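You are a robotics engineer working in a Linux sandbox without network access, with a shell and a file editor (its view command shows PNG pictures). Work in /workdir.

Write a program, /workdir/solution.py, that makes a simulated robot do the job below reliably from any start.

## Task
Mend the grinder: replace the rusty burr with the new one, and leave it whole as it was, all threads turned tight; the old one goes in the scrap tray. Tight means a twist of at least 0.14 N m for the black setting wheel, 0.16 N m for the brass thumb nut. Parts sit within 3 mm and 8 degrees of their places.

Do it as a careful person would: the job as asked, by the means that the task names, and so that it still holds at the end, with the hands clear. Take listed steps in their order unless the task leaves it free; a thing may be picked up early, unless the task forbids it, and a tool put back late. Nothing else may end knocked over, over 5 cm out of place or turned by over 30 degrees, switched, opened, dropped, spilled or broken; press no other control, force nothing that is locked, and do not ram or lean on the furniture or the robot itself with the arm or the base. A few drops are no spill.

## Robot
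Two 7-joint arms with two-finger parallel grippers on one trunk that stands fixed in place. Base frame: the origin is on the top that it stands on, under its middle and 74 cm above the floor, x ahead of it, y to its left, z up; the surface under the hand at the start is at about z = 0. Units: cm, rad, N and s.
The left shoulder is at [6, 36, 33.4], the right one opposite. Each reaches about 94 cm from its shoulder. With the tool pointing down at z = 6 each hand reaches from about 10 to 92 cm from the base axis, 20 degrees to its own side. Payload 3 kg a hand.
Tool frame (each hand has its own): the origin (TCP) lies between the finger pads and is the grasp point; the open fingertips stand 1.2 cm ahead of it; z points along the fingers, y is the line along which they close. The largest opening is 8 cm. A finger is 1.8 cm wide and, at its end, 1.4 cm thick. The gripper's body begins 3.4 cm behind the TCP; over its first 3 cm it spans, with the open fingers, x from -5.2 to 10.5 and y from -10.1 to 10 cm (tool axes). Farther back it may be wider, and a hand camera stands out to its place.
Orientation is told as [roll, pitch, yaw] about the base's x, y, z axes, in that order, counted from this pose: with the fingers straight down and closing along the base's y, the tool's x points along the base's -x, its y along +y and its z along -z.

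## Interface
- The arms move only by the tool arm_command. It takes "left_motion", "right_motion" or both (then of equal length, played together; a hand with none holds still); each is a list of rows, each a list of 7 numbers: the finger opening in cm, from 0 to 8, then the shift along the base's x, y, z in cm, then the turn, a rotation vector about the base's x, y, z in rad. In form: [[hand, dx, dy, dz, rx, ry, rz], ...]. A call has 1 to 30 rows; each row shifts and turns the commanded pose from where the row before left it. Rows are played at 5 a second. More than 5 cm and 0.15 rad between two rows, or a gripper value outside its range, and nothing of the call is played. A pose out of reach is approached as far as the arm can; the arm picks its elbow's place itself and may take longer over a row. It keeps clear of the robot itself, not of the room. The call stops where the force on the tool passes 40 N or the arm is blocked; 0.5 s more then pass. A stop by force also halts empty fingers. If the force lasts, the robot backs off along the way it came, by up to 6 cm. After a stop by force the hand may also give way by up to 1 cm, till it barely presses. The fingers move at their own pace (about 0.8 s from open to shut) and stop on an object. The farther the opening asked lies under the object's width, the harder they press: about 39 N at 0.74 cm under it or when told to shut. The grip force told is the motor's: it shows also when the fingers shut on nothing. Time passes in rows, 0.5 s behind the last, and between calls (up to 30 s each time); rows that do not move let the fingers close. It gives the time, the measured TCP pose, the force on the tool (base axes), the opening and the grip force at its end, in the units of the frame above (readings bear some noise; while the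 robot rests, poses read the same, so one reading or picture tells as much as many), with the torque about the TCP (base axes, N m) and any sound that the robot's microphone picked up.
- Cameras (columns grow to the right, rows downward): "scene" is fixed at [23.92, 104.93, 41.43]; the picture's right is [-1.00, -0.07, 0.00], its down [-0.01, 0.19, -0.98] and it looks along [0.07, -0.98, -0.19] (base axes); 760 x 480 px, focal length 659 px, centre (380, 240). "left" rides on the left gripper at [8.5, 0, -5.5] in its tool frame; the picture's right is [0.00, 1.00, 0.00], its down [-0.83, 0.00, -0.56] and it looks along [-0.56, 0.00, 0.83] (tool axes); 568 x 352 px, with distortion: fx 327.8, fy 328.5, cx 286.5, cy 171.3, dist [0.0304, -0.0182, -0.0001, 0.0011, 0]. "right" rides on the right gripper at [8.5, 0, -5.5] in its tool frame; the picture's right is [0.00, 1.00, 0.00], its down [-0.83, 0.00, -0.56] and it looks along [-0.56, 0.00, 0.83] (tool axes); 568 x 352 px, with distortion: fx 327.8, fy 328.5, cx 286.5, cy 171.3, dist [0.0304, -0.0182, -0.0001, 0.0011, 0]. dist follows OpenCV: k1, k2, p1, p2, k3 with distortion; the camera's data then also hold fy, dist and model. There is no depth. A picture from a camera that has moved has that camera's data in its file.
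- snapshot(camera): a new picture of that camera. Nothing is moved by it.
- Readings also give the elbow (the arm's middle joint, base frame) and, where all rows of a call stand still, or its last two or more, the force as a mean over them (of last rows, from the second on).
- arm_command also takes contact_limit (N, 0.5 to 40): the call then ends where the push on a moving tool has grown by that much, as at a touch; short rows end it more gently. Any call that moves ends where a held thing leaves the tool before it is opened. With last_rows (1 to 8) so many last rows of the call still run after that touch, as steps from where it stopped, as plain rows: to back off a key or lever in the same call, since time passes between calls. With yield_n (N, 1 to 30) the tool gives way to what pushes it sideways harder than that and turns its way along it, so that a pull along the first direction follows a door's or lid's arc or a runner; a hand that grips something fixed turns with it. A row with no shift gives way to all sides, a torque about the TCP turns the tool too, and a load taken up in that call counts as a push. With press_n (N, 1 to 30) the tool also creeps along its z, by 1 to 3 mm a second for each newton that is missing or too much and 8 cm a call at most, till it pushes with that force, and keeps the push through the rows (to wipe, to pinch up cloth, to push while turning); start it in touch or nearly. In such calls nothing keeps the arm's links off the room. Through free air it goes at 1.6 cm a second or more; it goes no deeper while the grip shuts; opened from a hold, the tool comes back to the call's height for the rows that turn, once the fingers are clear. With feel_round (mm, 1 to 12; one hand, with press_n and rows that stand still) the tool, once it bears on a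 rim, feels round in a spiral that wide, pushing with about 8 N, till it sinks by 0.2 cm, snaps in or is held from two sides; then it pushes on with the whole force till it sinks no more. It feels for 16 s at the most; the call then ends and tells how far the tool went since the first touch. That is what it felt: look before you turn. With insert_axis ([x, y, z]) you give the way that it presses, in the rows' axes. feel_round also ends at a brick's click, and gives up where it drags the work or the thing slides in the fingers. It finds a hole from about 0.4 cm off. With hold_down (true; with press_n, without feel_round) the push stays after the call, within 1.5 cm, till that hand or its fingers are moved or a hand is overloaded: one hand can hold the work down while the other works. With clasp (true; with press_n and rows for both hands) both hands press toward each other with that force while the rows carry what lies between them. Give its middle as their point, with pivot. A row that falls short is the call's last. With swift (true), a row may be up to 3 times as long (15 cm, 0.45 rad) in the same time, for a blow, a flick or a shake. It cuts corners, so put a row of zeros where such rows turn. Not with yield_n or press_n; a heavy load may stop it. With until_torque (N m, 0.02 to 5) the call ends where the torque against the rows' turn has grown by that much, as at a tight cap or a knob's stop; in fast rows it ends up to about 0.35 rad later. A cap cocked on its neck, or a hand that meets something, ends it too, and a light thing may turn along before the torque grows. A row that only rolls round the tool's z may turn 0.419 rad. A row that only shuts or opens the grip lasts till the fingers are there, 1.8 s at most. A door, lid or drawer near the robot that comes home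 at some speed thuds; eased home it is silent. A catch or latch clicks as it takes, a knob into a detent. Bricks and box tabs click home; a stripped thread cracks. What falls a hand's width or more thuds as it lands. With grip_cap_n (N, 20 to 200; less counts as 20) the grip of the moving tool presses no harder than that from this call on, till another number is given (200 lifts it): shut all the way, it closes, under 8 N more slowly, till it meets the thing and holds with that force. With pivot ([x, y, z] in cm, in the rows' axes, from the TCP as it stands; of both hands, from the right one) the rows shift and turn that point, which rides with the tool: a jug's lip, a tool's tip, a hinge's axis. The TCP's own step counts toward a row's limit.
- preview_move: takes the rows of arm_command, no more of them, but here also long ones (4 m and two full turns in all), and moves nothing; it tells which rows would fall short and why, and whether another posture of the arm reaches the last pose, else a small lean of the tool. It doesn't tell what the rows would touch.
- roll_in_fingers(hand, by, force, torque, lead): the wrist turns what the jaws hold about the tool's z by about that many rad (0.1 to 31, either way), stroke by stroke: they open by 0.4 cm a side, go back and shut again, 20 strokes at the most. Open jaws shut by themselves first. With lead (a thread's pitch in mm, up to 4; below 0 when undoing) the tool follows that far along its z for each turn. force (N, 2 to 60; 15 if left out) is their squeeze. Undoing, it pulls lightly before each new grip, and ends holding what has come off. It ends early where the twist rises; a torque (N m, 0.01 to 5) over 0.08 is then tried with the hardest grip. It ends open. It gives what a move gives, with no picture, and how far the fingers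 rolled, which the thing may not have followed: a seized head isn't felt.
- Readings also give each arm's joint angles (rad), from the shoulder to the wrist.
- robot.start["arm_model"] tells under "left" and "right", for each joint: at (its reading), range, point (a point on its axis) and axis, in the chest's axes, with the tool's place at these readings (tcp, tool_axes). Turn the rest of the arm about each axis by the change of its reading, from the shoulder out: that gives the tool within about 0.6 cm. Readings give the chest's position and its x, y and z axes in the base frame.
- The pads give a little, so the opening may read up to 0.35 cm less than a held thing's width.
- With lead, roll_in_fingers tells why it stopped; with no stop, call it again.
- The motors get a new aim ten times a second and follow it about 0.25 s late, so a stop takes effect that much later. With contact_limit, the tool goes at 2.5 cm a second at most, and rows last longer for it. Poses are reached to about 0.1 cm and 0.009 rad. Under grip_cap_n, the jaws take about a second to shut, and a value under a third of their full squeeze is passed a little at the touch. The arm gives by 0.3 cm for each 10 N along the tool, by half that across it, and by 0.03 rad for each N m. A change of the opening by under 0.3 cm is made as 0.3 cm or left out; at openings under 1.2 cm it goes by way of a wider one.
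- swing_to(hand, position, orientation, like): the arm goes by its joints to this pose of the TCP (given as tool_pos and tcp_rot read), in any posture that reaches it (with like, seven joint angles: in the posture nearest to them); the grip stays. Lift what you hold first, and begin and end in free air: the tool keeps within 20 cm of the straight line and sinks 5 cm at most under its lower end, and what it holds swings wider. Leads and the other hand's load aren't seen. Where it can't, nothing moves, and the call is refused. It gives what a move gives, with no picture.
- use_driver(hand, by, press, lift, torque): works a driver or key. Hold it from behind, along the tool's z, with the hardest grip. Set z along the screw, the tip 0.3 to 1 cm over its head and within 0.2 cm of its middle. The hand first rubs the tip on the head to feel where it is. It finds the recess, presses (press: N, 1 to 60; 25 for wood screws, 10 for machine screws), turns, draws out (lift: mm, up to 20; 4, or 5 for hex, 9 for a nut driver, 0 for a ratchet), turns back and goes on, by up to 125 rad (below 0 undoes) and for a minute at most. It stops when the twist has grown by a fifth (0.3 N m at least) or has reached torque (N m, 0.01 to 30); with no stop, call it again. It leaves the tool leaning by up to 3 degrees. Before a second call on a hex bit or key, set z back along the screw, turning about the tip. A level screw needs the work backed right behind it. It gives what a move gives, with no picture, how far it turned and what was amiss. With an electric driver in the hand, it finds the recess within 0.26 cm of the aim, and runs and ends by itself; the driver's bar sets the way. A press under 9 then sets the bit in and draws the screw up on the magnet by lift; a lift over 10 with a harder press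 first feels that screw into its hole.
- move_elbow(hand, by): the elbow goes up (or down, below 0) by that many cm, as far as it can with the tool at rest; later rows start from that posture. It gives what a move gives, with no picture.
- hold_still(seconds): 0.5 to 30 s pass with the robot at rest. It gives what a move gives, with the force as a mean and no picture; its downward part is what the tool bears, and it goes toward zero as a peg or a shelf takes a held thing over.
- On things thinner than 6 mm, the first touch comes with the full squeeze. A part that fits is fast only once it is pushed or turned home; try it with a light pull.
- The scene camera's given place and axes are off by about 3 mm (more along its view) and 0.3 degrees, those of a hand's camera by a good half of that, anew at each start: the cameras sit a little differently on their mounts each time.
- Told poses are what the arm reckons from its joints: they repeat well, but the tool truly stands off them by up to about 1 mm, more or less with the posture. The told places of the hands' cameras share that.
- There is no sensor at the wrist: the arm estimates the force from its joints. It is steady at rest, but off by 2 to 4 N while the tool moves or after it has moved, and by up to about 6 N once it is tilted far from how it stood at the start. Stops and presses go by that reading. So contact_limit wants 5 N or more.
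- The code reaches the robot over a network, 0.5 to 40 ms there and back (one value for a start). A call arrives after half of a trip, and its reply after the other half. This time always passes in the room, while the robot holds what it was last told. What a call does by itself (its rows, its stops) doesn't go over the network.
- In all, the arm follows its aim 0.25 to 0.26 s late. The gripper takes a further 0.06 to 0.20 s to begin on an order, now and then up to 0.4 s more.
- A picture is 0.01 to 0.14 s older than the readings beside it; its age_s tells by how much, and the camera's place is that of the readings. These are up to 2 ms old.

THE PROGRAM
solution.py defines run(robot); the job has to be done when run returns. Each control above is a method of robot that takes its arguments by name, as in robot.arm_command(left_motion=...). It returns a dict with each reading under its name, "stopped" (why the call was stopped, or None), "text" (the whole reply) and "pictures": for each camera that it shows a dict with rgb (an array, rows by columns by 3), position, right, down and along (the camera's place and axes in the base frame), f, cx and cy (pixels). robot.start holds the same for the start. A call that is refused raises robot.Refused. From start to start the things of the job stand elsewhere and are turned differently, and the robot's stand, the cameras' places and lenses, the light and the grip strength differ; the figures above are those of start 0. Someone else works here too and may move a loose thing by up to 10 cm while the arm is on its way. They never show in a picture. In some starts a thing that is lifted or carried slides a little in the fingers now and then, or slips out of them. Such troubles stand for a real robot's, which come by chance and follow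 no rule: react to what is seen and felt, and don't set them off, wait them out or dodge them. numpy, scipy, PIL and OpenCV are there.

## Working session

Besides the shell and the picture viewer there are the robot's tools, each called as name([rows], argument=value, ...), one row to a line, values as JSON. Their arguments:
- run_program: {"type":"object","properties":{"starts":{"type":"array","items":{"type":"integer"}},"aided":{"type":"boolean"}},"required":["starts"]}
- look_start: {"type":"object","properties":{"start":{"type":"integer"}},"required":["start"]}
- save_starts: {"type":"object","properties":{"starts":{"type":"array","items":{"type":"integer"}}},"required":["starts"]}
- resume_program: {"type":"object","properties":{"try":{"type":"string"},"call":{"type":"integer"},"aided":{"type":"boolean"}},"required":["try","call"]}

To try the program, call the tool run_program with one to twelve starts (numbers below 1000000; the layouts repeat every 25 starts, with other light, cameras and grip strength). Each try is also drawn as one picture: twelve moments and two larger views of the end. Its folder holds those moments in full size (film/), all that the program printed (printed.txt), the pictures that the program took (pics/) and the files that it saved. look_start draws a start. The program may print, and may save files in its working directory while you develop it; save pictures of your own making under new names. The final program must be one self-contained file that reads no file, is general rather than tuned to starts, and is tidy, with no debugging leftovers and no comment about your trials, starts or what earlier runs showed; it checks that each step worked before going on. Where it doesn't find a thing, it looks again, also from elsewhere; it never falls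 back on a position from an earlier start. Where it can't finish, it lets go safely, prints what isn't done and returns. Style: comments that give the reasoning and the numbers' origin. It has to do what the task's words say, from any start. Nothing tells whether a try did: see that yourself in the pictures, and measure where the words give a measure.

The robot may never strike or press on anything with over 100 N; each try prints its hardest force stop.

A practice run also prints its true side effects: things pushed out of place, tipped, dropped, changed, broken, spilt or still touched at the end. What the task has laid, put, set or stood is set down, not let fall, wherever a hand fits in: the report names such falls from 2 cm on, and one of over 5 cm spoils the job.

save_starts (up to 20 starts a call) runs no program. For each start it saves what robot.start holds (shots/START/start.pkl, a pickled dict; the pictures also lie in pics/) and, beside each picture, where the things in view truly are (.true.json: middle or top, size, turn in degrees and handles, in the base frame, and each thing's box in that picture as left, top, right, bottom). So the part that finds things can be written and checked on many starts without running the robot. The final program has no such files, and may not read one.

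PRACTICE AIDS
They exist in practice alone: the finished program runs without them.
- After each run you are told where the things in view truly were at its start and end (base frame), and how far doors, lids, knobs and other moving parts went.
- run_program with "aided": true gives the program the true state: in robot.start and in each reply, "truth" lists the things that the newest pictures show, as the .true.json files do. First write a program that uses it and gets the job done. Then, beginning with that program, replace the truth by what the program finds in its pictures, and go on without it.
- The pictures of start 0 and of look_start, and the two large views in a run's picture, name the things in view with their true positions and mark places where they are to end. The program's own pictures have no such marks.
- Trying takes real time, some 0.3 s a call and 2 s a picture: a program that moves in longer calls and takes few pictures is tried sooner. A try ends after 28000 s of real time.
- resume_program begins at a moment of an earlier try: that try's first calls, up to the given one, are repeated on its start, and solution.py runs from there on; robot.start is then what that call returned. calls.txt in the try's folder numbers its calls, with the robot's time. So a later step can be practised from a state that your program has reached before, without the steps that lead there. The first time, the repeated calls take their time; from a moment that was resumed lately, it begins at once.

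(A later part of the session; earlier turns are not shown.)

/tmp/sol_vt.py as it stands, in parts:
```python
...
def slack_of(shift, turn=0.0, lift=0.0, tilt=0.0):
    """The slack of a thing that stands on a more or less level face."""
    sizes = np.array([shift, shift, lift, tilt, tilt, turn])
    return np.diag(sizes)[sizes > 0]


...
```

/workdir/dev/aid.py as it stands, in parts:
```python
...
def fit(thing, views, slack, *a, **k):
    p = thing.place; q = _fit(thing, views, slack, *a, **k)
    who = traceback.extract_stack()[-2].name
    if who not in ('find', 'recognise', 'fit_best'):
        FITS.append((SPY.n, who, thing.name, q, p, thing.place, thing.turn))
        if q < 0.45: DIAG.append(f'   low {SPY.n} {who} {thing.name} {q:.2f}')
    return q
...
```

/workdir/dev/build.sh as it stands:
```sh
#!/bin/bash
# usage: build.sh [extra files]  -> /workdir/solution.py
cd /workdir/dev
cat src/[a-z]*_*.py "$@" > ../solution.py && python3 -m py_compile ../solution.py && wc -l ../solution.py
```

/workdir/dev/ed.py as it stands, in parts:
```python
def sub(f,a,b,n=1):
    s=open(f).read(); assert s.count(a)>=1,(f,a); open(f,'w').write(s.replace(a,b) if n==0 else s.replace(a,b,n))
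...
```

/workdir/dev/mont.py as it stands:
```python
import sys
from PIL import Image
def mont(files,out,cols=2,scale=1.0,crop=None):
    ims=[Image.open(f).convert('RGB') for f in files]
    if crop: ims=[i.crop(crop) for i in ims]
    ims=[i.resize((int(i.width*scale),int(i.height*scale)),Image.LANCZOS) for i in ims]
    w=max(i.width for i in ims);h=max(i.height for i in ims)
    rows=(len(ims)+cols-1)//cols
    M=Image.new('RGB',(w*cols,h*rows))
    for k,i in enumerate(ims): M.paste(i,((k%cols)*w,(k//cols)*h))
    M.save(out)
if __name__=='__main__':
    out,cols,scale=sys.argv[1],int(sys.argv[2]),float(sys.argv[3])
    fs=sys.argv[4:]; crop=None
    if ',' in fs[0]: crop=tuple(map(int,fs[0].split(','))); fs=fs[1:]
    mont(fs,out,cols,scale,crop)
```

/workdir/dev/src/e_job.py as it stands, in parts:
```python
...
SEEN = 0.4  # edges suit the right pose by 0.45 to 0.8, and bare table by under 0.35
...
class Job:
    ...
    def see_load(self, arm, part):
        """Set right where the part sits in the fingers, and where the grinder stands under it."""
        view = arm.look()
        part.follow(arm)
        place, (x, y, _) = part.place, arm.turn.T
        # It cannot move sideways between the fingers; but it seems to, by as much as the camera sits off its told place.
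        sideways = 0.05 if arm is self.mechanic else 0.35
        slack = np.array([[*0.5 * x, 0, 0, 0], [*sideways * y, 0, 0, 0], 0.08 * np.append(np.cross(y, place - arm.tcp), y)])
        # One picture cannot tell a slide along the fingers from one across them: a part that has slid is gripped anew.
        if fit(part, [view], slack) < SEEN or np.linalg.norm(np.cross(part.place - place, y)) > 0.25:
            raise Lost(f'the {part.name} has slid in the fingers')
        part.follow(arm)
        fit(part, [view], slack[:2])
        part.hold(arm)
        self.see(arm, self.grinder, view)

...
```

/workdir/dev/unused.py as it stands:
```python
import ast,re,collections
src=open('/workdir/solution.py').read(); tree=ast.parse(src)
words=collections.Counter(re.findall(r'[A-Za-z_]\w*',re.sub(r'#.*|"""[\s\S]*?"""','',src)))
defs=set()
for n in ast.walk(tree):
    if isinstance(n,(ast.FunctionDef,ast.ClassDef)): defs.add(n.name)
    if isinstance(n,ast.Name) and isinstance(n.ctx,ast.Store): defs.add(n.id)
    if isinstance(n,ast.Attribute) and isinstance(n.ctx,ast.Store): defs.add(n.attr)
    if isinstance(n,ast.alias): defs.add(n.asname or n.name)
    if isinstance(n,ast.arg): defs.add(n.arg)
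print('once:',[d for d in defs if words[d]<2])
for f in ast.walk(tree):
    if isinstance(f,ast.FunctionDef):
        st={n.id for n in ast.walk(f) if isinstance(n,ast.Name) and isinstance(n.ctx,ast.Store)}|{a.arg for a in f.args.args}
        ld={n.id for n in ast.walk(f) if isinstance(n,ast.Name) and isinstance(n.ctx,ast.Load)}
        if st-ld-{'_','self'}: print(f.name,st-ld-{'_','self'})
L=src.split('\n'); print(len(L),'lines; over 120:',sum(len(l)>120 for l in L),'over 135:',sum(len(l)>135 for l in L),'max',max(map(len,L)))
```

```bash
cd /workdir; python3 - <<'E'
import sys; sys.path.insert(0,'dev')
from ed import *
sub(E,"""        slack = np.array([[*0.5 * x, 0, 0, 0], [*sideways * y, 0, 0, 0], 0.08 * np.append(np.cross(y, place - arm.tcp), y)])
""","""        slack = np.array([[*0.5 * x, 0, 0, 0], [*sideways * y, 0, 0, 0], *slack_of(0.0, 0.0 if part.round else 0.2)])
        tipping = 0.08 * np.append(np.cross(y, place - arm.tcp), y)
""")
sub(E,"if fit(part, [view], slack) < SEEN or np.linalg.norm(np.cross(part.place","if fit(part, [view], np.vstack([slack, tipping])) < SEEN or np.linalg.norm(np.cross(part.place")
sub(E,"fit(part, [view], slack[:2])","fit(part, [view], slack)")
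E
grep -n "def see_load" -A18 dev/src/e_job.py; dev/build.sh aid.py; time DROP=0.015 MAXD=2 SEED=3 dev/mocks.sh 33 26 30 25 42 49
```

```text
571:    def see_load(self, arm, part):
572-        """Set right where the part sits in the fingers, and where the grinder stands under it."""
573-        view = arm.look()
574-        part.follow(arm)
575-        place, (x, y, _) = part.place, arm.turn.T
576-        # It cannot move sideways between the fingers; but it seems to, by as much as the camera sits off its told place.
577-        sideways = 0.05 if arm is self.mechanic else 0.35
578-        slack = np.array([[*0.5 * x, 0, 0, 0], [*sideways * y, 0, 0, 0], *slack_of(0.0, 0.0 if part.round else 0.2)])
579-        tipping = 0.08 * np.append(np.cross(y, place - arm.tcp), y)
580-        # One picture cannot tell a slide along the fingers from one across them: a part that has slid is gripped anew.
581-        if fit(part, [view], np.vstack([slack, tipping])) < SEEN or np.linalg.norm(np.cross(part.place - place, y)) > 0.25:
582-            raise Lost(f'the {part.name} has slid in the fingers')
583-        part.follow(arm)
584-        fit(part, [view], slack)
585-        part.hold(arm)
586-        self.see(arm, self.grinder, view)
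587-
588-    def look_at(self, arm, point, distance, lean, swing=0.0):
589-        """A list of one picture with the point in its middle, or of none if the hand cannot get there."""
1961 ../solution.py
33 llll not whole [281] STOPPED take off the hopper: the hopper is nowhere to be seen leaf 4.7 t 329 calls 281 retries 1 [('hopper', [1, -20], 180)]
26 lllllrrlllll WHOLE [531] DONE cpu 72 leaf 4.8 t 700 calls 531 retries 2 [('rusty b', [40, -34], 120)]
30 rrrrrrlrrrrr WHOLE [598] DONE cpu 150 leaf 2.4 t 738 calls 598 retries 5 [('setting', [34, 8], 180)]
25 rrrrrrrrrrrr WHOLE [667] DONE cpu 152 leaf 0.3 t 818 calls 667 retries 7 [('setting', [36, 32], 180), ('setting', [46, 39], 90)]
42 rrrrrrrrrrrr WHOLE [549] DONE cpu 104 leaf 2.6 t 688 calls 549 retries 4 [('setting', [16, 1], 0), ('rusty b', [44, -15], 180)]
49 llllllllll not whole [1012] STOPPED put on the thumb nut tight: the thumb nut did not get there in 16 tries leaf 3.2 t 1125 calls 1012 retries 17 [('thumb n', [30, -17], 180)]
real	5m53.114s
user	11m4.053s
sys	0m23.044s
```

```bash
cd /workdir; grep -v " ok t" /tmp/mock49.txt | cut -c1-150 | head -24; grep -v " ok t" /tmp/mock33.txt | cut -c1-150 | head; grep -v " ok t" /tmp/mock25.txt | cut -c1-150 | head -22
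```

```text
   DROP ('thumb n', [30, -17], 180)
   stop 120 take off the thumb nut the held thing left the tool
[120] Trying again: the thumb nut slipped out of the fingers.
   recognise 134 thumb nut q 1.02 views 2 at [ 29.5 -17.    1.1] tilt 0 yaw 2; true [29.5, -16.9, 0.7] 180 90 edges 0.73
[418] The setting wheel is tight, at 0.30 N m.
[686] Trying again: the thumb nut does not come tight on its thread.
[700] Trying again: the fingers did not shut on the thumb nut.
[722] Trying again: the fingers did not shut on the thumb nut.
[744] Trying again: the fingers did not shut on the thumb nut.
[766] Trying again: the fingers did not shut on the thumb nut.
[788] Trying again: the fingers did not shut on the thumb nut.
[810] Trying again: the fingers did not shut on the thumb nut.
[832] Trying again: the fingers did not shut on the thumb nut.
[854] Trying again: the fingers did not shut on the thumb nut.
[876] Trying again: the fingers did not shut on the thumb nut.
[898] Trying again: the fingers did not shut on the thumb nut.
[920] Trying again: the fingers did not shut on the thumb nut.
[942] Trying again: the fingers did not shut on the thumb nut.
[964] Trying again: the fingers did not shut on the thumb nut.
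[986] Trying again: the fingers did not shut on the thumb nut.
[1008] Trying again: the fingers did not shut on the thumb nut.
[1012] STOPPED put on the thumb nut tight: the thumb nut did not get there in 16 tries
   DROP ('hopper', [1, -20], 180)
   stop 169 take off the hopper the held thing left the tool
[169] Trying again: the hopper slipped out of the fingers.
[281] STOPPED take off the hopper: the hopper is nowhere to be seen
   DROP ('setting', [36, 32], 180)
   stop 265 put on the setting wheel tight the held thing left the tool
[265] Trying again: the setting wheel slipped out of the fingers.
   recognise 279 setting wheel q 1.01 views 2 at [36.5 31.9  0.7] tilt 0 yaw 1; true [36.4, 31.9, 0.6] 180 -76 edges 0.73
   DROP ('setting', [46, 39], 90)
   stop 293 put on the setting wheel tight the held thing left the tool
[293] Trying again: the setting wheel slipped out of the fingers.
   recognise 307 setting wheel q 1.10 views 2 at [46.  39.2  1.6] tilt 90 yaw -93; true [45.9, 39.2, 1.5] 90 88 edges 0.82
[339] Trying again: the setting wheel needs a fresh look.
   recognise 353 setting wheel q 1.05 views 2 at [42.1 13.5  0.7] tilt 0 yaw -1; true [42.1, 13.5, 0.6] 180 -75 edges 0.77
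[384] Trying again: the setting wheel slides over its thread, so it is upside down.
[393] Trying again: the setting wheel needs a fresh look.
   recognise 407 setting wheel q 1.06 views 2 at [39.  11.   0.7] tilt 0 yaw -1; true [39.0, 11.0, 0.6] 180 -90 edges 0.78
[426] Trying again: the setting wheel needs a fresh look.
   recognise 440 setting wheel q 1.08 views 2 at [27.3 -2.6  1.6] tilt 90 yaw 121; true [27.3, -2.6, 1.5] 90 -60 edges 0.80
[460] Trying again: the setting wheel needs a fresh look.
   recognise 474 setting wheel q 1.07 views 2 at [39.3 10.6  0.7] tilt 0 yaw -2; true [39.2, 10.6, 0.6] 0 -60 edges 0.78
[548] The setting wheel is tight, at 0.30 N m.
[657] The thumb nut is tight, at 0.30 N m.
[667] DONE cpu 152
```

```bash
cd /workdir; rm -rf /tmp/src_032; cp -r dev/src /tmp/src_032; dev/build.sh; python3 dev/unused.py | tail -3; cp solution.py /tmp/clean_032.py
```

```text
1887 ../solution.py
once: ['run']
1888 lines; over 120: 34 over 135: 2 max 143
```

run_program(starts=[112,113,114,115,116,117,118,119,120,121,122,123])

```text
start 112: the program ran to its end; ended at 645 s after 490 calls; force stops 0; side effects: none; picture: runs/032_start112/film.png
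truly, at the start (base frame, cm): grinder body middle [16.9, 13.0, 8.3], turned -92.0 degrees; new burr middle [27.8, 31.8, 1.9], turned -73.0 degrees; brass hopper middle [16.9, 13.0, 10.0], turned -92.0 degrees; crank middle [16.8, 9.3, 16.3], turned -92.0 degrees; black setting wheel middle [16.9, 13.0, 13.7], turned -92.0 degrees; brass thumb nut middle [16.9, 13.0, 16.4], turned -92.0 degrees; rusty burr middle [16.9, 13.0, 9.0], turned -92.0 degrees; scrap top [33.4, -20.2, 0.4], turned -98.0 degrees; mild coffee capsule middle [75.6, 40.4, 18.8], turned 179.0 degrees; mild coffee capsule middle [75.7, 44.2, 18.8], turned 179.0 degrees; dark coffee capsule middle [79.5, 40.5, 18.8], turned 180.0 degrees; capsule tray middle [79.0, 42.0, 18.3], turned 180.0 degrees; dark coffee capsule middle [79.5, 44.2, 18.8], turned 179.0 degrees; capsule coffee maker middle [79.0, 15.0, 28.5], turned 180.0 degrees; dark coffee capsule middle [83.2, 40.4, 18.8], turned 179.0 degrees; dark coffee capsule middle [83.2, 44.2, 18.8], turned 180.0 degrees
truly, at the end (base frame, cm): grinder body middle [16.9, 13.0, 8.3], turned -92.0 degrees; new burr middle [16.9, 12.9, 9.0], turned -73.0 degrees; brass hopper middle [16.8, 13.0, 10.0], turned -92.0 degrees; crank middle [16.7, 9.3, 16.3], turned -92.0 degrees; black setting wheel middle [16.9, 13.0, 13.7], turned 135.0 degrees; brass thumb nut middle [16.9, 13.0, 16.4], turned -74.0 degrees; rusty burr middle [33.0, -20.6, 1.7], turned -83.0 degrees; scrap top [33.4, -20.2, 0.4], turned -98.0 degrees; spares board middle [28.9, 31.0, 0.5], turned -83.0 degrees; spice grinder leaflet middle [57.1, 8.5, 13.3], turned -90.0 degrees; scrap tray middle [33.4, -20.2, 1.1], turned -98.0 degrees
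The setting wheel is tight, at 0.40 N m.
The thumb nut is tight, at 0.32 N m.
The grinder is mended.

start 113: the program ran to its end; ended at 676 s after 517 calls; force stops 0; side effects: none; picture: runs/032_start113/film.png
truly, at the start (base frame, cm): grinder body middle [13.2, 16.3, 8.3], turned -138.0 degrees; new burr middle [36.5, 33.0, 1.9], turned 69.0 degrees; brass hopper middle [13.2, 16.3, 10.0], turned -138.0 degrees; crank middle [10.5, 13.9, 16.3], turned -138.0 degrees; black setting wheel middle [13.2, 16.3, 13.7], turned -138.0 degrees; brass thumb nut middle [13.2, 16.3, 16.4], turned -138.0 degrees; rusty burr middle [13.2, 16.3, 9.0], turned -138.0 degrees; scrap top [33.5, -21.4, 0.4], turned -87.0 degrees; mild coffee capsule middle [75.7, 44.2, 18.8], turned 179.0 degrees; spice grinder leaflet middle [56.4, 5.7, 13.3], turned -90.0 degrees; mild coffee capsule middle [75.6, 40.4, 18.8], turned 179.0 degrees; coffee maker water tank middle [79.0, 5.2, 27.7], turned 180.0 degrees; dark coffee capsule middle [79.5, 44.2, 18.8], turned 179.0 degrees; dark coffee capsule middle [79.5, 40.5, 18.8], turned 180.0 degrees; capsule tray middle [79.0, 42.0, 18.3], turned 180.0 degrees; capsule coffee maker middle [79.0, 15.0, 28.5], turned 180.0 degrees
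truly, at the end (base frame, cm): grinder body middle [13.3, 16.3, 8.3], turned -138.0 degrees; new burr middle [13.3, 16.2, 9.0], turned -65.0 degrees; brass hopper middle [13.3, 16.3, 10.0], turned -138.0 degrees; crank middle [10.3, 14.2, 16.3], turned -145.0 degrees; black setting wheel middle [13.3, 16.3, 13.7], turned 96.0 degrees; brass thumb nut middle [13.3, 16.3, 16.4], turned -99.0 degrees; rusty burr middle [32.9, -21.2, 1.7], turned -161.0 degrees; spares board middle [33.9, 32.7, 0.5], turned -104.0 degrees; spice grinder leaflet middle [56.4, 5.7, 13.3], turned -90.0 degrees
The setting wheel is tight, at 0.35 N m.
The thumb nut is tight, at 0.29 N m.
Stopped: there is no room at the knob.  Not done: check the work.

start 114: the program ran to its end; ended at 626 s after 492 calls; force stops 0; side effects: none; picture: runs/032_start114/film.png
truly, at the start (base frame, cm): grinder body middle [18.8, -15.8, 8.3], turned -1.0 degrees; new burr middle [17.6, 0.9, 1.9], turned 30.0 degrees; brass hopper middle [18.8, -15.8, 10.0], turned -1.0 degrees; crank middle [22.4, -15.9, 16.3], turned -1.0 degrees; black setting wheel middle [18.8, -15.8, 13.7], turned -1.0 degrees; brass thumb nut middle [18.8, -15.8, 16.4], turned -1.0 degrees; scrap top [52.3, -34.4, 0.4], turned -49.0 degrees; coffee maker brew button middle [59.0, 20.1, 37.2], slid to -0.0 (shut 0.0, open 0.3); coffee maker water tank middle [66.3, 17.1, 27.7], turned -135.0 degrees; spice grinder leaflet middle [51.5, -2.9, 13.3], turned -54.0 degrees; capsule coffee maker middle [59.4, 24.0, 28.5], turned -135.0 degrees; coffee maker lid middle [54.3, 29.1, 39.9], turned to -0.0 degrees (shut 0.0, open 85.0); capsule coffee maker socket switch middle [81.7, 10.7, 30.9], turned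 to 9.0 degrees (shut -9.0, open 9.0); capsule coffee maker cord middle [78.0, 12.9, 18.9]; capsule coffee maker plug middle [83.0, 13.1, 27.5], turned -135.0 degrees; scrap tray middle [52.3, -34.4, 1.1], turned -49.0 degrees
truly, at the end (base frame, cm): grinder body middle [18.7, -15.8, 8.3], turned -1.0 degrees; new burr middle [18.7, -15.9, 9.0], turned 1.0 degrees; brass hopper middle [18.7, -15.9, 10.0], turned -1.0 degrees; crank middle [22.4, -15.9, 16.3], turned -2.0 degrees; black setting wheel middle [18.7, -15.8, 13.7], turned -109.0 degrees; brass thumb nut middle [18.7, -15.8, 16.4], turned 87.0 degrees; rusty burr middle [51.9, -34.2, 1.7], turned 159.0 degrees; scrap top [52.3, -34.4, 0.4], turned -49.0 degrees; spares board middle [15.2, 2.3, 0.5], turned -41.0 degrees; spice grinder leaflet middle [51.5, -2.9, 13.3], turned -54.0 degrees
truly, parts that move: coffee maker brew button slides from 0 (shut) to 3 (open) mm: -0 at the start, -0 to -0 on the way, -0 at the end; coffee maker lid turns from 0 (shut) to 85 (open) degrees: -0 at the start, -0 to -0 on the way, -0 at the end; capsule coffee maker socket switch turns from -9 (shut) to 9 (open) degrees: 9 at the start, 9 to 9 on the way, 9 at the end
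The setting wheel is tight, at 0.38 N m.
The thumb nut is tight, at 0.27 N m.
The grinder is mended.

start 115: the program ran to its end; ended at 721 s after 563 calls; force stops 0; side effects: none; picture: runs/032_start115/film.png
truly, at the start (base frame, cm): grinder body middle [23.3, -18.3, 8.3], turned -50.0 degrees; new burr middle [12.4, 1.8, 1.9], turned -148.0 degrees; brass hopper middle [23.3, -18.3, 10.0], turned -50.0 degrees; crank middle [25.7, -21.1, 16.3], turned -50.0 degrees; black setting wheel middle [23.3, -18.3, 13.7], turned -50.0 degrees; brass thumb nut middle [23.3, -18.3, 16.4], turned -50.0 degrees; scrap top [53.5, -34.2, 0.4], turned -47.0 degrees; coffee maker brew button middle [59.0, 20.1, 37.2], slid to -0.0 (shut 0.0, open 0.3); spice grinder leaflet middle [48.3, 1.7, 13.3], turned -41.0 degrees; coffee maker water tank middle [66.3, 17.1, 27.7], turned -135.0 degrees; capsule coffee maker middle [59.4, 24.0, 28.5], turned -135.0 degrees; coffee maker lid middle [54.3, 29.1, 39.9], turned to -0.0 degrees (shut 0.0, open 85.0); capsule coffee maker socket switch middle [81.7, 10.7, 30.9], turned to 9.0 degrees (shut -9.0, open 9.0); capsule coffee maker cord middle [78.0, 12.9, 18.9]; capsule coffee maker plug middle [83.0, 13.1, 27.5], turned -135.0 degrees
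truly, at the end (base frame, cm): grinder body middle [23.3, -18.3, 8.3], turned -50.0 degrees; new burr middle [23.4, -18.3, 9.0], turned -148.0 degrees; brass hopper middle [23.3, -18.3, 10.0], turned -50.0 degrees; crank middle [25.6, -21.1, 16.3], turned -51.0 degrees; black setting wheel middle [23.3, -18.3, 13.7], turned -154.0 degrees; brass thumb nut middle [23.3, -18.3, 16.4], turned -9.0 degrees; rusty burr middle [53.3, -34.4, 1.7], turned 57.0 degrees; scrap top [53.5, -34.2, 0.4], turned -47.0 degrees; spares board middle [15.1, 3.2, 0.5], turned -33.0 degrees; spice grinder leaflet middle [48.3, 1.7, 13.3], turned -41.0 degrees
truly, parts that move: coffee maker brew button slides from 0 (shut) to 3 (open) mm: -0 at the start, -0 to -0 on the way, -0 at the end; coffee maker lid turns from 0 (shut) to 85 (open) degrees: -0 at the start, -0 to -0 on the way, -0 at the end; capsule coffee maker socket switch turns from -9 (shut) to 9 (open) degrees: 9 at the start, 9 to 9 on the way, 9 at the end
The setting wheel is tight, at 0.32 N m.
Trying again: the thumb nut slipped out of the fingers.
The thumb nut is tight, at 0.40 N m.
The grinder is mended.

start 116: the program ran to its end; ended at 706 s after 536 calls; force stops 0; side effects: none; picture: runs/032_start116/film.png
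truly, at the start (base frame, cm): grinder body middle [25.3, -4.7, 8.3], turned -85.0 degrees; new burr middle [16.0, 9.4, 1.9], turned -63.0 degrees; brass hopper middle [25.3, -4.7, 10.0], turned -85.0 degrees; crank middle [25.7, -8.4, 16.3], turned -85.0 degrees; black setting wheel middle [25.3, -4.7, 13.7], turned -85.0 degrees; brass thumb nut middle [25.3, -4.7, 16.4], turned -85.0 degrees; scrap top [52.2, -26.0, 0.4], turned -35.0 degrees; coffee maker brew button middle [59.0, 27.2, 37.2], slid to -0.0 (shut 0.0, open 0.3); coffee maker water tank middle [66.3, 24.2, 27.7], turned -135.0 degrees; coffee maker lid middle [54.3, 36.2, 39.9], turned to -0.0 degrees (shut 0.0, open 85.0); capsule coffee maker middle [59.4, 31.1, 28.5], turned -135.0 degrees; capsule coffee maker socket switch middle [81.7, 17.8, 30.9], turned to 9.0 degrees (shut -9.0, open 9.0); capsule coffee maker plug middle [83.0, 20.2, 27.5], turned -135.0 degrees; capsule coffee maker cord middle [78.0, 20.0, 18.9]; spice grinder leaflet middle [51.3, 4.4, 13.3], turned -38.0 degrees; frother jug middle [74.2, 40.2, 26.0], turned 45.0 degrees
truly, at the end (base frame, cm): grinder body middle [25.4, -4.7, 8.3], turned -85.0 degrees; new burr middle [25.4, -4.7, 9.0], turned -33.0 degrees; brass hopper middle [25.4, -4.8, 10.0], turned -85.0 degrees; crank middle [25.6, -8.4, 16.3], turned -86.0 degrees; black setting wheel middle [25.4, -4.7, 13.7], turned 148.0 degrees; brass thumb nut middle [25.4, -4.7, 16.4], turned -122.0 degrees; rusty burr middle [52.4, -26.6, 1.7], turned -127.0 degrees; scrap top [52.2, -26.0, 0.4], turned -35.0 degrees; spares board middle [16.0, 9.4, 0.5], turned -63.0 degrees; spice grinder leaflet middle [51.3, 4.4, 13.3], turned -38.0 degrees
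truly, parts that move: coffee maker brew button slides from 0 (shut) to 3 (open) mm: -0 at the start, -0 to -0 on the way, -0 at the end; coffee maker lid turns from 0 (shut) to 85 (open) degrees: -0 at the start, -0 to -0 on the way, -0 at the end; capsule coffee maker socket switch turns from -9 (shut) to 9 (open) degrees: 9 at the start, 9 to 9 on the way, 9 at the end
The setting wheel is tight, at 0.40 N m.
The thumb nut is tight, at 0.32 N m.
The grinder is mended.

start 117: the program ran to its end; ended at 690 s after 548 calls; force stops 0; side effects: none; picture: runs/032_start117/film.png
truly, at the start (base frame, cm): grinder body middle [17.1, 14.0, 8.3], turned -59.0 degrees; new burr middle [34.5, 27.1, 1.9], turned -100.0 degrees; brass hopper middle [17.1, 14.0, 10.0], turned -59.0 degrees; crank middle [19.0, 10.9, 16.3], turned -59.0 degrees; black setting wheel middle [17.1, 14.0, 13.7], turned -59.0 degrees; brass thumb nut middle [17.1, 14.0, 16.4], turned -59.0 degrees; rusty burr middle [17.1, 14.0, 9.0], turned -59.0 degrees; scrap top [37.0, -25.7, 0.4], turned -92.0 degrees; mild coffee capsule middle [80.6, 35.4, 18.8], turned 179.0 degrees; mild coffee capsule middle [80.7, 39.2, 18.8], turned 179.0 degrees; coffee maker lid middle [84.0, 17.1, 39.9], turned to -0.0 degrees (shut 0.0, open 85.0); dark coffee capsule middle [84.5, 35.5, 18.8], turned 180.0 degrees; capsule tray middle [84.0, 37.0, 18.3], turned 180.0 degrees; dark coffee capsule middle [84.5, 39.2, 18.8], turned 179.0 degrees; dark coffee capsule middle [88.2, 35.4, 18.8], turned 179.0 degrees; coffee maker brew button middle [81.0, 7.5, 37.2], slid to -0.0 (shut 0.0, open 0.3)
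truly, at the end (base frame, cm): grinder body middle [17.1, 14.0, 8.3], turned -59.0 degrees; new burr middle [17.0, 14.1, 9.0], turned -87.0 degrees; brass hopper middle [17.1, 14.1, 10.0], turned -59.0 degrees; crank middle [18.9, 10.9, 16.3], turned -60.0 degrees; black setting wheel middle [17.1, 14.0, 13.7], turned 92.0 degrees; brass thumb nut middle [17.1, 14.0, 16.4], turned -68.0 degrees; rusty burr middle [36.5, -25.4, 1.7], turned -31.0 degrees; scrap top [37.0, -25.7, 0.4], turned -92.0 degrees; spares board middle [34.5, 27.1, 0.5], turned -100.0 degrees; spice grinder leaflet middle [59.9, 1.1, 13.3], turned -95.0 degrees
truly, parts that move: coffee maker lid turns from 0 (shut) to 85 (open) degrees: -0 at the start, -0 to -0 on the way, -0 at the end; coffee maker brew button slides from 0 (shut) to 3 (open) mm: -0 at the start, -0 to -0 on the way, -0 at the end; coffee maker power button slides from 0 (shut) to 3 (open) mm: -0 at the start, -0 to -0 on the way, -0 at the end
Trying again: the crank slipped out of the fingers.
The setting wheel is tight, at 0.42 N m.
Trying again: the thumb nut has slid in the fingers.
Trying again: the thumb nut has slid in the fingers.
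The thumb nut is tight, at 0.36 N m.
The grinder is mended.

start 118: the program ran to its end; ended at 679 s after 514 calls; force stops 0; side effects: none; picture: runs/032_start118/film.png
truly, at the start (base frame, cm): grinder body middle [24.3, -12.6, 8.3], turned -65.0 degrees; new burr middle [15.5, 4.0, 1.9], turned -68.0 degrees; brass hopper middle [24.3, -12.6, 10.0], turned -65.0 degrees; crank middle [25.9, -16.0, 16.3], turned -65.0 degrees; black setting wheel middle [24.3, -12.6, 13.7], turned -65.0 degrees; brass thumb nut middle [24.3, -12.6, 16.4], turned -65.0 degrees; scrap top [52.0, -33.2, 0.4], turned -49.0 degrees; coffee maker water tank middle [66.3, 17.1, 27.7], turned -135.0 degrees; capsule coffee maker middle [59.4, 24.0, 28.5], turned -135.0 degrees; spice grinder leaflet middle [51.1, -0.7, 13.3], turned -50.0 degrees; coffee maker lid middle [54.3, 29.1, 39.9], turned to -0.0 degrees (shut 0.0, open 85.0); capsule coffee maker cord middle [78.0, 12.9, 18.9]; frother jug middle [74.2, 33.2, 26.0], turned 45.0 degrees
truly, at the end (base frame, cm): grinder body middle [24.3, -12.7, 8.3], turned -65.0 degrees; new burr middle [24.3, -12.7, 9.0], turned -84.0 degrees; brass hopper middle [24.4, -12.7, 10.0], turned -66.0 degrees; crank middle [25.8, -16.0, 16.3], turned -67.0 degrees; black setting wheel middle [24.3, -12.7, 13.7], turned -173.0 degrees; brass thumb nut middle [24.3, -12.7, 16.4], turned -164.0 degrees; rusty burr middle [52.3, -33.9, 1.7], turned 150.0 degrees; scrap top [52.0, -33.2, 0.4], turned -49.0 degrees; spares board middle [15.5, 4.0, 0.5], turned -68.0 degrees; spice grinder leaflet middle [51.1, -0.7, 13.3], turned -50.0 degrees
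truly, parts that move: coffee maker lid turns from 0 (shut) to 85 (open) degrees: -0 at the start, -0 to -0 on the way, -0 at the end
The setting wheel is tight, at 0.35 N m.
The thumb nut is tight, at 0.29 N m.
The grinder is mended.

start 119: the program ran to its end; ended at 716 s after 538 calls; force stops 0; side effects: none; picture: runs/032_start119/film.png
truly, at the start (base frame, cm): grinder body middle [20.4, 20.7, 8.3], turned -87.0 degrees; new burr middle [38.3, 40.1, 1.9], turned -75.0 degrees; brass hopper middle [20.4, 20.7, 10.0], turned -87.0 degrees; crank middle [20.6, 17.1, 16.3], turned -87.0 degrees; black setting wheel middle [20.4, 20.7, 13.7], turned -87.0 degrees; brass thumb nut middle [20.4, 20.7, 16.4], turned -87.0 degrees; scrap top [38.8, -17.0, 0.4], turned -94.0 degrees; coffee maker brew button middle [81.0, 17.5, 37.2], slid to -0.0 (shut 0.0, open 0.3); coffee maker water tank middle [84.0, 10.2, 27.7], turned 180.0 degrees; capsule coffee maker plug middle [93.0, -4.4, 27.5], turned 180.0 degrees; capsule coffee maker middle [84.0, 20.0, 28.5], turned 180.0 degrees; capsule coffee maker cord middle [89.3, -1.0, 18.9]; spares board middle [38.3, 40.1, 0.5], turned -75.0 degrees; spice grinder leaflet middle [59.9, 15.5, 13.3], turned -97.0 degrees; coffee maker lid middle [84.0, 27.1, 39.9], turned to -0.0 degrees (shut 0.0, open 85.0); mild coffee capsule middle [80.6, 45.4, 18.8], turned 179.0 degrees
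truly, at the end (base frame, cm): grinder body middle [20.4, 20.7, 8.3], turned -87.0 degrees; new burr middle [20.4, 20.7, 9.0], turned 180.0 degrees; brass hopper middle [20.5, 20.7, 10.0], turned 93.0 degrees; crank middle [20.5, 17.1, 16.3], turned -87.0 degrees; black setting wheel middle [20.4, 20.7, 13.7], turned 65.0 degrees; brass thumb nut middle [20.4, 20.7, 16.4], turned -76.0 degrees; rusty burr middle [38.4, -17.5, 1.7], turned -49.0 degrees; scrap top [38.8, -17.0, 0.4], turned -94.0 degrees; spares board middle [38.3, 40.1, 0.5], turned -75.0 degrees; spice grinder leaflet middle [59.9, 15.5, 13.3], turned -97.0 degrees
truly, parts that move: coffee maker brew button slides from 0 (shut) to 3 (open) mm: -0 at the start, -0 to -0 on the way, -0 at the end; coffee maker lid turns from 0 (shut) to 85 (open) degrees: -0 at the start, -0 to -0 on the way, -0 at the end
Trying again: the hopper is not where it was.
The setting wheel is tight, at 0.28 N m.
The thumb nut is tight, at 0.34 N m.
The grinder is mended.

start 120: the program ran to its end; ended at 630 s after 501 calls; force stops 0; side effects: none; picture: runs/032_start120/film.png
truly, at the start (base frame, cm): grinder body middle [17.8, -16.2, 8.3], turned -85.0 degrees; new burr middle [9.2, 8.1, 1.9], turned 47.0 degrees; brass hopper middle [17.8, -16.2, 10.0], turned -85.0 degrees; crank middle [18.1, -19.8, 16.3], turned -85.0 degrees; black setting wheel middle [17.8, -16.2, 13.7], turned -85.0 degrees; brass thumb nut middle [17.8, -16.2, 16.4], turned -85.0 degrees; scrap top [52.3, -25.9, 0.4], turned -55.0 degrees; spice grinder leaflet middle [51.8, 3.2, 13.3], turned -47.0 degrees; coffee maker water tank middle [66.3, 24.2, 27.7], turned -135.0 degrees; capsule coffee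 maker middle [59.4, 31.1, 28.5], turned -135.0 degrees; capsule coffee maker socket switch middle [81.7, 17.8, 30.9], turned to 9.0 degrees (shut -9.0, open 9.0); scrap tray middle [52.3, -25.9, 1.1], turned -55.0 degrees; coffee maker lid middle [54.3, 36.2, 39.9], turned to -0.0 degrees (shut 0.0, open 85.0)
truly, at the end (base frame, cm): grinder body middle [17.8, -16.2, 8.3], turned -85.0 degrees; new burr middle [17.7, -16.2, 9.0], turned 47.0 degrees; brass hopper middle [17.7, -16.2, 10.0], turned -85.0 degrees; crank middle [18.1, -19.8, 16.3], turned -86.0 degrees; black setting wheel middle [17.8, -16.2, 13.7], turned 169.0 degrees; brass thumb nut middle [17.8, -16.2, 16.4], turned -57.0 degrees; rusty burr middle [52.8, -25.9, 1.7], turned 78.0 degrees; scrap top [52.3, -25.9, 0.4], turned -55.0 degrees; spares board middle [12.5, 7.0, 0.5], turned -59.0 degrees; spice grinder leaflet middle [51.8, 3.2, 13.3], turned -47.0 degrees; scrap tray middle [52.3, -25.9, 1.1], turned -55.0 degrees
truly, parts that move: capsule coffee maker socket switch turns from -9 (shut) to 9 (open) degrees: 9 at the start, 9 to 9 on the way, 9 at the end; coffee maker lid turns from 0 (shut) to 85 (open) degrees: -0 at the start, -0 to -0 on the way, -0 at the end
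The setting wheel is tight, at 0.42 N m.
The thumb nut is tight, at 0.33 N m.
The grinder is mended.

start 121: the program ran to its end; ended at 715 s after 560 calls; force stops 0; side effects: none; picture: runs/032_start121/film.png
truly, at the start (base frame, cm): grinder body middle [22.7, -6.9, 8.3], turned -65.0 degrees; new burr middle [15.3, 7.6, 1.9], turned 125.0 degrees; brass hopper middle [22.7, -6.9, 10.0], turned -65.0 degrees; crank middle [24.3, -10.3, 16.3], turned -65.0 degrees; black setting wheel middle [22.7, -6.9, 13.7], turned -65.0 degrees; brass thumb nut middle [22.7, -6.9, 16.4], turned -65.0 degrees; scrap top [52.9, -26.4, 0.4], turned -42.0 degrees; coffee maker water tank middle [66.3, 24.2, 27.7], turned -135.0 degrees; spice grinder leaflet middle [51.3, 5.2, 13.3], turned -42.0 degrees; capsule coffee maker middle [59.4, 31.1, 28.5], turned -135.0 degrees; capsule coffee maker socket switch middle [81.7, 17.8, 30.9], turned to 9.0 degrees (shut -9.0, open 9.0); coffee maker lid middle [54.4, 36.2, 39.9], turned to -0.0 degrees (shut 0.0, open 85.0); capsule coffee maker cord middle [78.0, 20.0, 18.9]; capsule coffee maker plug middle [83.0, 20.2, 27.5], turned -135.0 degrees; scrap tray middle [52.9, -26.4, 1.1], turned -42.0 degrees; frother jug middle [74.2, 40.2, 26.0], turned 45.0 degrees
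truly, at the end (base frame, cm): grinder body middle [22.7, -6.9, 8.3], turned -65.0 degrees; new burr middle [22.8, -7.0, 9.0], turned 125.0 degrees; brass hopper middle [22.8, -7.0, 10.0], turned -66.0 degrees; crank middle [24.2, -10.2, 16.3], turned -66.0 degrees; black setting wheel middle [22.7, -6.9, 13.7], turned 63.0 degrees; brass thumb nut middle [22.7, -6.9, 16.4], turned 14.0 degrees; rusty burr middle [52.6, -26.3, 1.7], turned -119.0 degrees; scrap top [52.9, -26.4, 0.4], turned -42.0 degrees; spice grinder leaflet middle [51.3, 5.2, 13.3], turned -42.0 degrees; spares board middle [16.2, 10.4, 0.5], turned -43.0 degrees; scrap tray middle [52.9, -26.4, 1.1], turned -42.0 degrees
truly, parts that move: capsule coffee maker socket switch turns from -9 (shut) to 9 (open) degrees: 9 at the start, 9 to 9 on the way, 9 at the end; coffee maker lid turns from 0 (shut) to 85 (open) degrees: -0 at the start, -0 to -0 on the way, -0 at the end
The setting wheel is tight, at 0.33 N m.
Trying again: the thumb nut is not where it was.
The thumb nut is tight, at 0.37 N m.
The grinder is mended.

start 122: the program ran to its end; ended at 697 s after 406 calls; force stops 0; side effects: none; picture: runs/032_start122/film.png
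truly, at the start (base frame, cm): grinder body middle [22.4, -13.6, 8.3], turned -44.0 degrees; new burr middle [14.7, 5.6, 1.9], turned -124.0 degrees; brass hopper middle [22.4, -13.6, 10.0], turned -44.0 degrees; crank middle [25.0, -16.1, 16.3], turned -44.0 degrees; black setting wheel middle [22.4, -13.6, 13.7], turned -44.0 degrees; brass thumb nut middle [22.4, -13.6, 16.4], turned -44.0 degrees; scrap top [53.4, -34.1, 0.4], turned -43.0 degrees; coffee maker brew button middle [59.0, 20.2, 37.2], slid to -0.0 (shut 0.0, open 0.3); coffee maker water tank middle [66.3, 17.1, 27.7], turned -135.0 degrees; capsule coffee maker middle [59.4, 24.0, 28.5], turned -135.0 degrees; spice grinder leaflet middle [50.0, -1.4, 13.3], turned -40.0 degrees; coffee maker lid middle [54.3, 29.1, 39.9], turned to -0.0 degrees (shut 0.0, open 85.0); capsule coffee maker cord middle [78.0, 12.9, 18.9]; capsule coffee maker plug middle [83.0, 13.1, 27.5], turned -135.0 degrees; scrap tray middle [53.4, -34.1, 1.1], turned -43.0 degrees
truly, at the end (base frame, cm): grinder body middle [22.4, -13.6, 8.3], turned -44.0 degrees; new burr middle [14.7, 5.6, 1.9], turned -124.0 degrees; brass hopper middle [22.4, -13.6, 10.0], turned -44.0 degrees; crank middle [33.6, -30.0, 1.9], turned -15.0 degrees; scrap top [53.4, -34.1, 0.4], turned -43.0 degrees; scrap tray middle [53.4, -34.1, 1.1], turned -43.0 degrees
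truly, parts that move: coffee maker brew button slides from 0 (shut) to 3 (open) mm: -0 at the start, -0 to -0 on the way, -0 at the end; coffee maker lid turns from 0 (shut) to 85 (open) degrees: -0 at the start, -0 to -0 on the way, -0 at the end
Trying again: the setting wheel slipped out of the fingers.
Stopped: the setting wheel is nowhere to be seen.  Not done: take off the setting wheel; take off the hopper; put the rusty burr in the tray; put on the new burr; put on the hopper; put on the setting wheel tight; put on the crank; put on the thumb nut tight; check the work.

start 123: the program ran to its end; ended at 661 s after 487 calls; force stops 0; side effects: none; picture: runs/032_start123/film.png
truly, at the start (base frame, cm): grinder body middle [19.4, -9.3, 8.3], turned -28.0 degrees; new burr middle [13.4, 4.2, 1.9], turned -71.0 degrees; brass hopper middle [19.4, -9.3, 10.0], turned -28.0 degrees; crank middle [22.7, -11.0, 16.3], turned -28.0 degrees; black setting wheel middle [19.4, -9.3, 13.7], turned -28.0 degrees; brass thumb nut middle [19.4, -9.3, 16.4], turned -28.0 degrees; rusty burr middle [19.4, -9.3, 9.0], turned -28.0 degrees; scrap top [52.9, -27.0, 0.4], turned -51.0 degrees; coffee maker brew button middle [59.0, 27.2, 37.2], slid to -0.0 (shut 0.0, open 0.3); spice grinder leaflet middle [52.6, 3.1, 13.3], turned -37.0 degrees; coffee maker water tank middle [66.3, 24.2, 27.7], turned -135.0 degrees; coffee maker lid middle [54.3, 36.2, 39.9], turned to -0.0 degrees (shut 0.0, open 85.0); capsule coffee maker middle [59.4, 31.1, 28.5], turned -135.0 degrees
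truly, at the end (base frame, cm): grinder body middle [19.4, -9.2, 8.3], turned -28.0 degrees; new burr middle [19.4, -9.2, 9.0], turned -102.0 degrees; brass hopper middle [19.4, -9.2, 10.0], turned -29.0 degrees; crank middle [22.6, -11.0, 16.3], turned -29.0 degrees; black setting wheel middle [19.4, -9.2, 13.7], turned 131.0 degrees; brass thumb nut middle [19.4, -9.2, 16.4], turned -8.0 degrees; rusty burr middle [52.8, -26.9, 1.7], turned -143.0 degrees; scrap top [52.9, -27.0, 0.4], turned -51.0 degrees; spares board middle [12.3, 6.7, 0.5], turned -63.0 degrees; spice grinder leaflet middle [52.6, 3.1, 13.3], turned -37.0 degrees; scrap tray middle [52.9, -27.0, 1.1], turned -51.0 degrees
truly, parts that move: coffee maker brew button slides from 0 (shut) to 3 (open) mm: -0 at the start, -0 to -0 on the way, -0 at the end; coffee maker lid turns from 0 (shut) to 85 (open) degrees: -0 at the start, -0 to -0 on the way, -0 at the end
The setting wheel is tight, at 0.40 N m.
The thumb nut is tight, at 0.37 N m.
The grinder is mended.
```

```bash
cd /workdir; ls runs/032_start122/pics/*.png | xargs -n1 basename | tr '\n' ' '; sed -n 150,185p runs/032_start122/calls.txt | tr '\n' ';'
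```

```text
000_left.png 000_right.png 000_scene.png 006_left.png 007_right.png 010_left.png 011_right.png 025_left.png 029_left.png 034_left.png 038_left.png 041_left.png 048_left.png 051_left.png 108_left.png 115_left.png 119_left.png 134_left.png 144_left.png 147_left.png 190_left.png 194_left.png 198_left.png 203_left.png 209_left.png 213_left.png 218_left.png 222_left.png 226_left.png 230_left.png 235_left.png 239_left.png 243_left.png 247_left.png 252_left.png 256_left.png 260_left.png 264_left.png 270_left.png 274_left.png 278_left.png 281_left.png 285_left.png 292_left.png 295_left.png 298_left.png 303_left.png 308_left.png 317_left.png 320_left.png 324_left.png 341_right.png 345_right.png 350_right.png 354_right.png 358_right.png 362_right.png 366_right.png 371_right.png 375_right.png 380_right.png 384_right.png 389_right.png 392_right.png 395_right.png 398_right.png 403_right.png 410_right.png 415_right.png 422_right.png 427_right.png 430_right.png 436_right.png 440_right.png 445_right.png 448_right.png 150 229.7 s arm_command;151 232.6 s arm_command;152 233.3 s arm_command;153 235.6 s arm_command;154 237.3 s preview_move;155 238.8 s arm_command;156 239.9 s arm_command;157 240.6 s arm_command;158 240.9 s preview_move;159 242.0 s arm_command;160 244.1 s arm_command;161 244.1 s snapshot;162 245.3 s preview_move;163 246.4 s arm_command;164 247.5 s arm_command;165 247.5 s snapshot;166 248.0 s preview_move;167 248.7 s arm_command;168 250.2 s arm_command;169 250.2 s snapshot;170 250.7 s preview_move;171 254.1 s arm_command;172 255.0 s arm_command;173 255.0 s snapshot;174 255.6 s preview_move;175 256.9 s arm_command;176 261.1 s arm_command;177 261.9 s arm_command;178 263.0 s arm_command;179 263.0 s snapshot;180 263.4 s preview_move;181 264.9 s arm_command;182 267.1 s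 arm_command;183 267.1 s snapshot;184 269.2 s preview_move;185 270.5 s arm_command;
```

View /workdir/runs/032_start122/film.png

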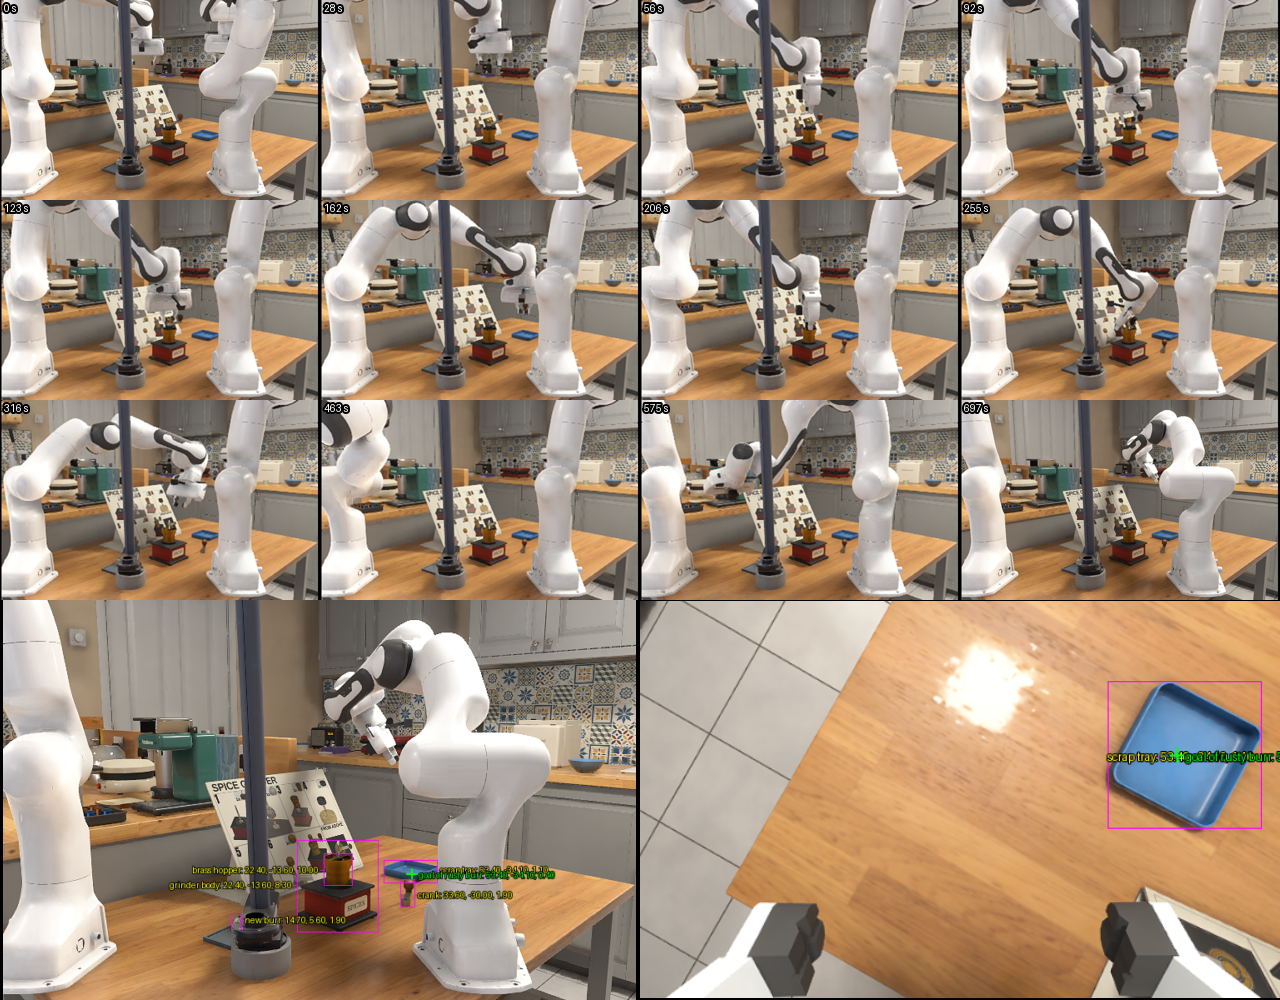

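View /workdir/runs/032_start113/film.png

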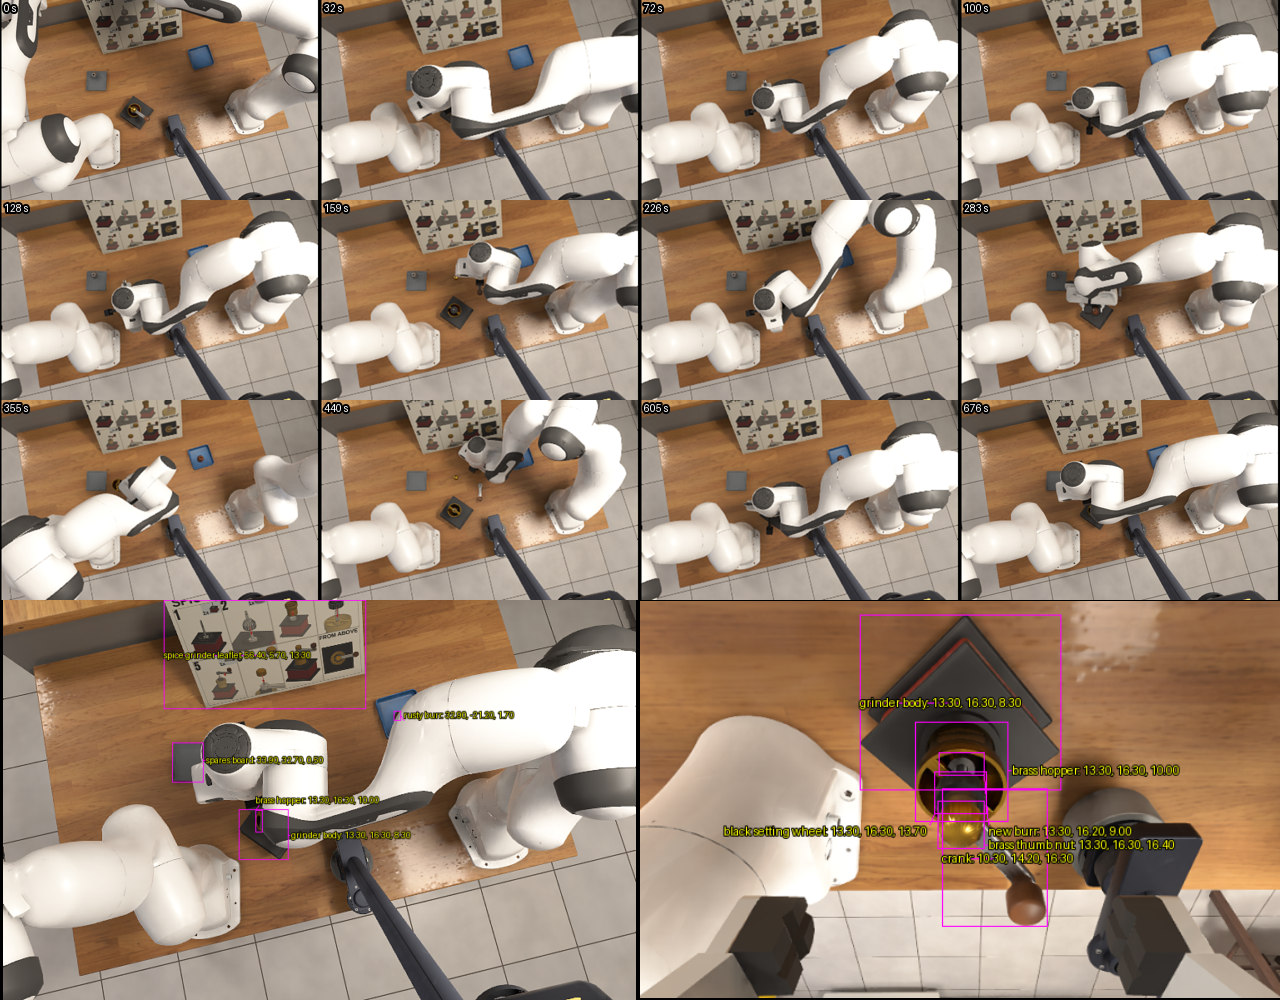

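```bash
cd /workdir/runs/032_start122/pics; python3 /workdir/dev/mont.py /workdir/v/m1.png 4 0.66 147_left.png 190_left.png 194_left.png 198_left.png 203_left.png 209_left.png 213_left.png 218_left.png 222_left.png 226_left.png 230_left.png 235_left.png 239_left.png 243_left.png 247_left.png 252_left.png
```

```text
(no output)
```

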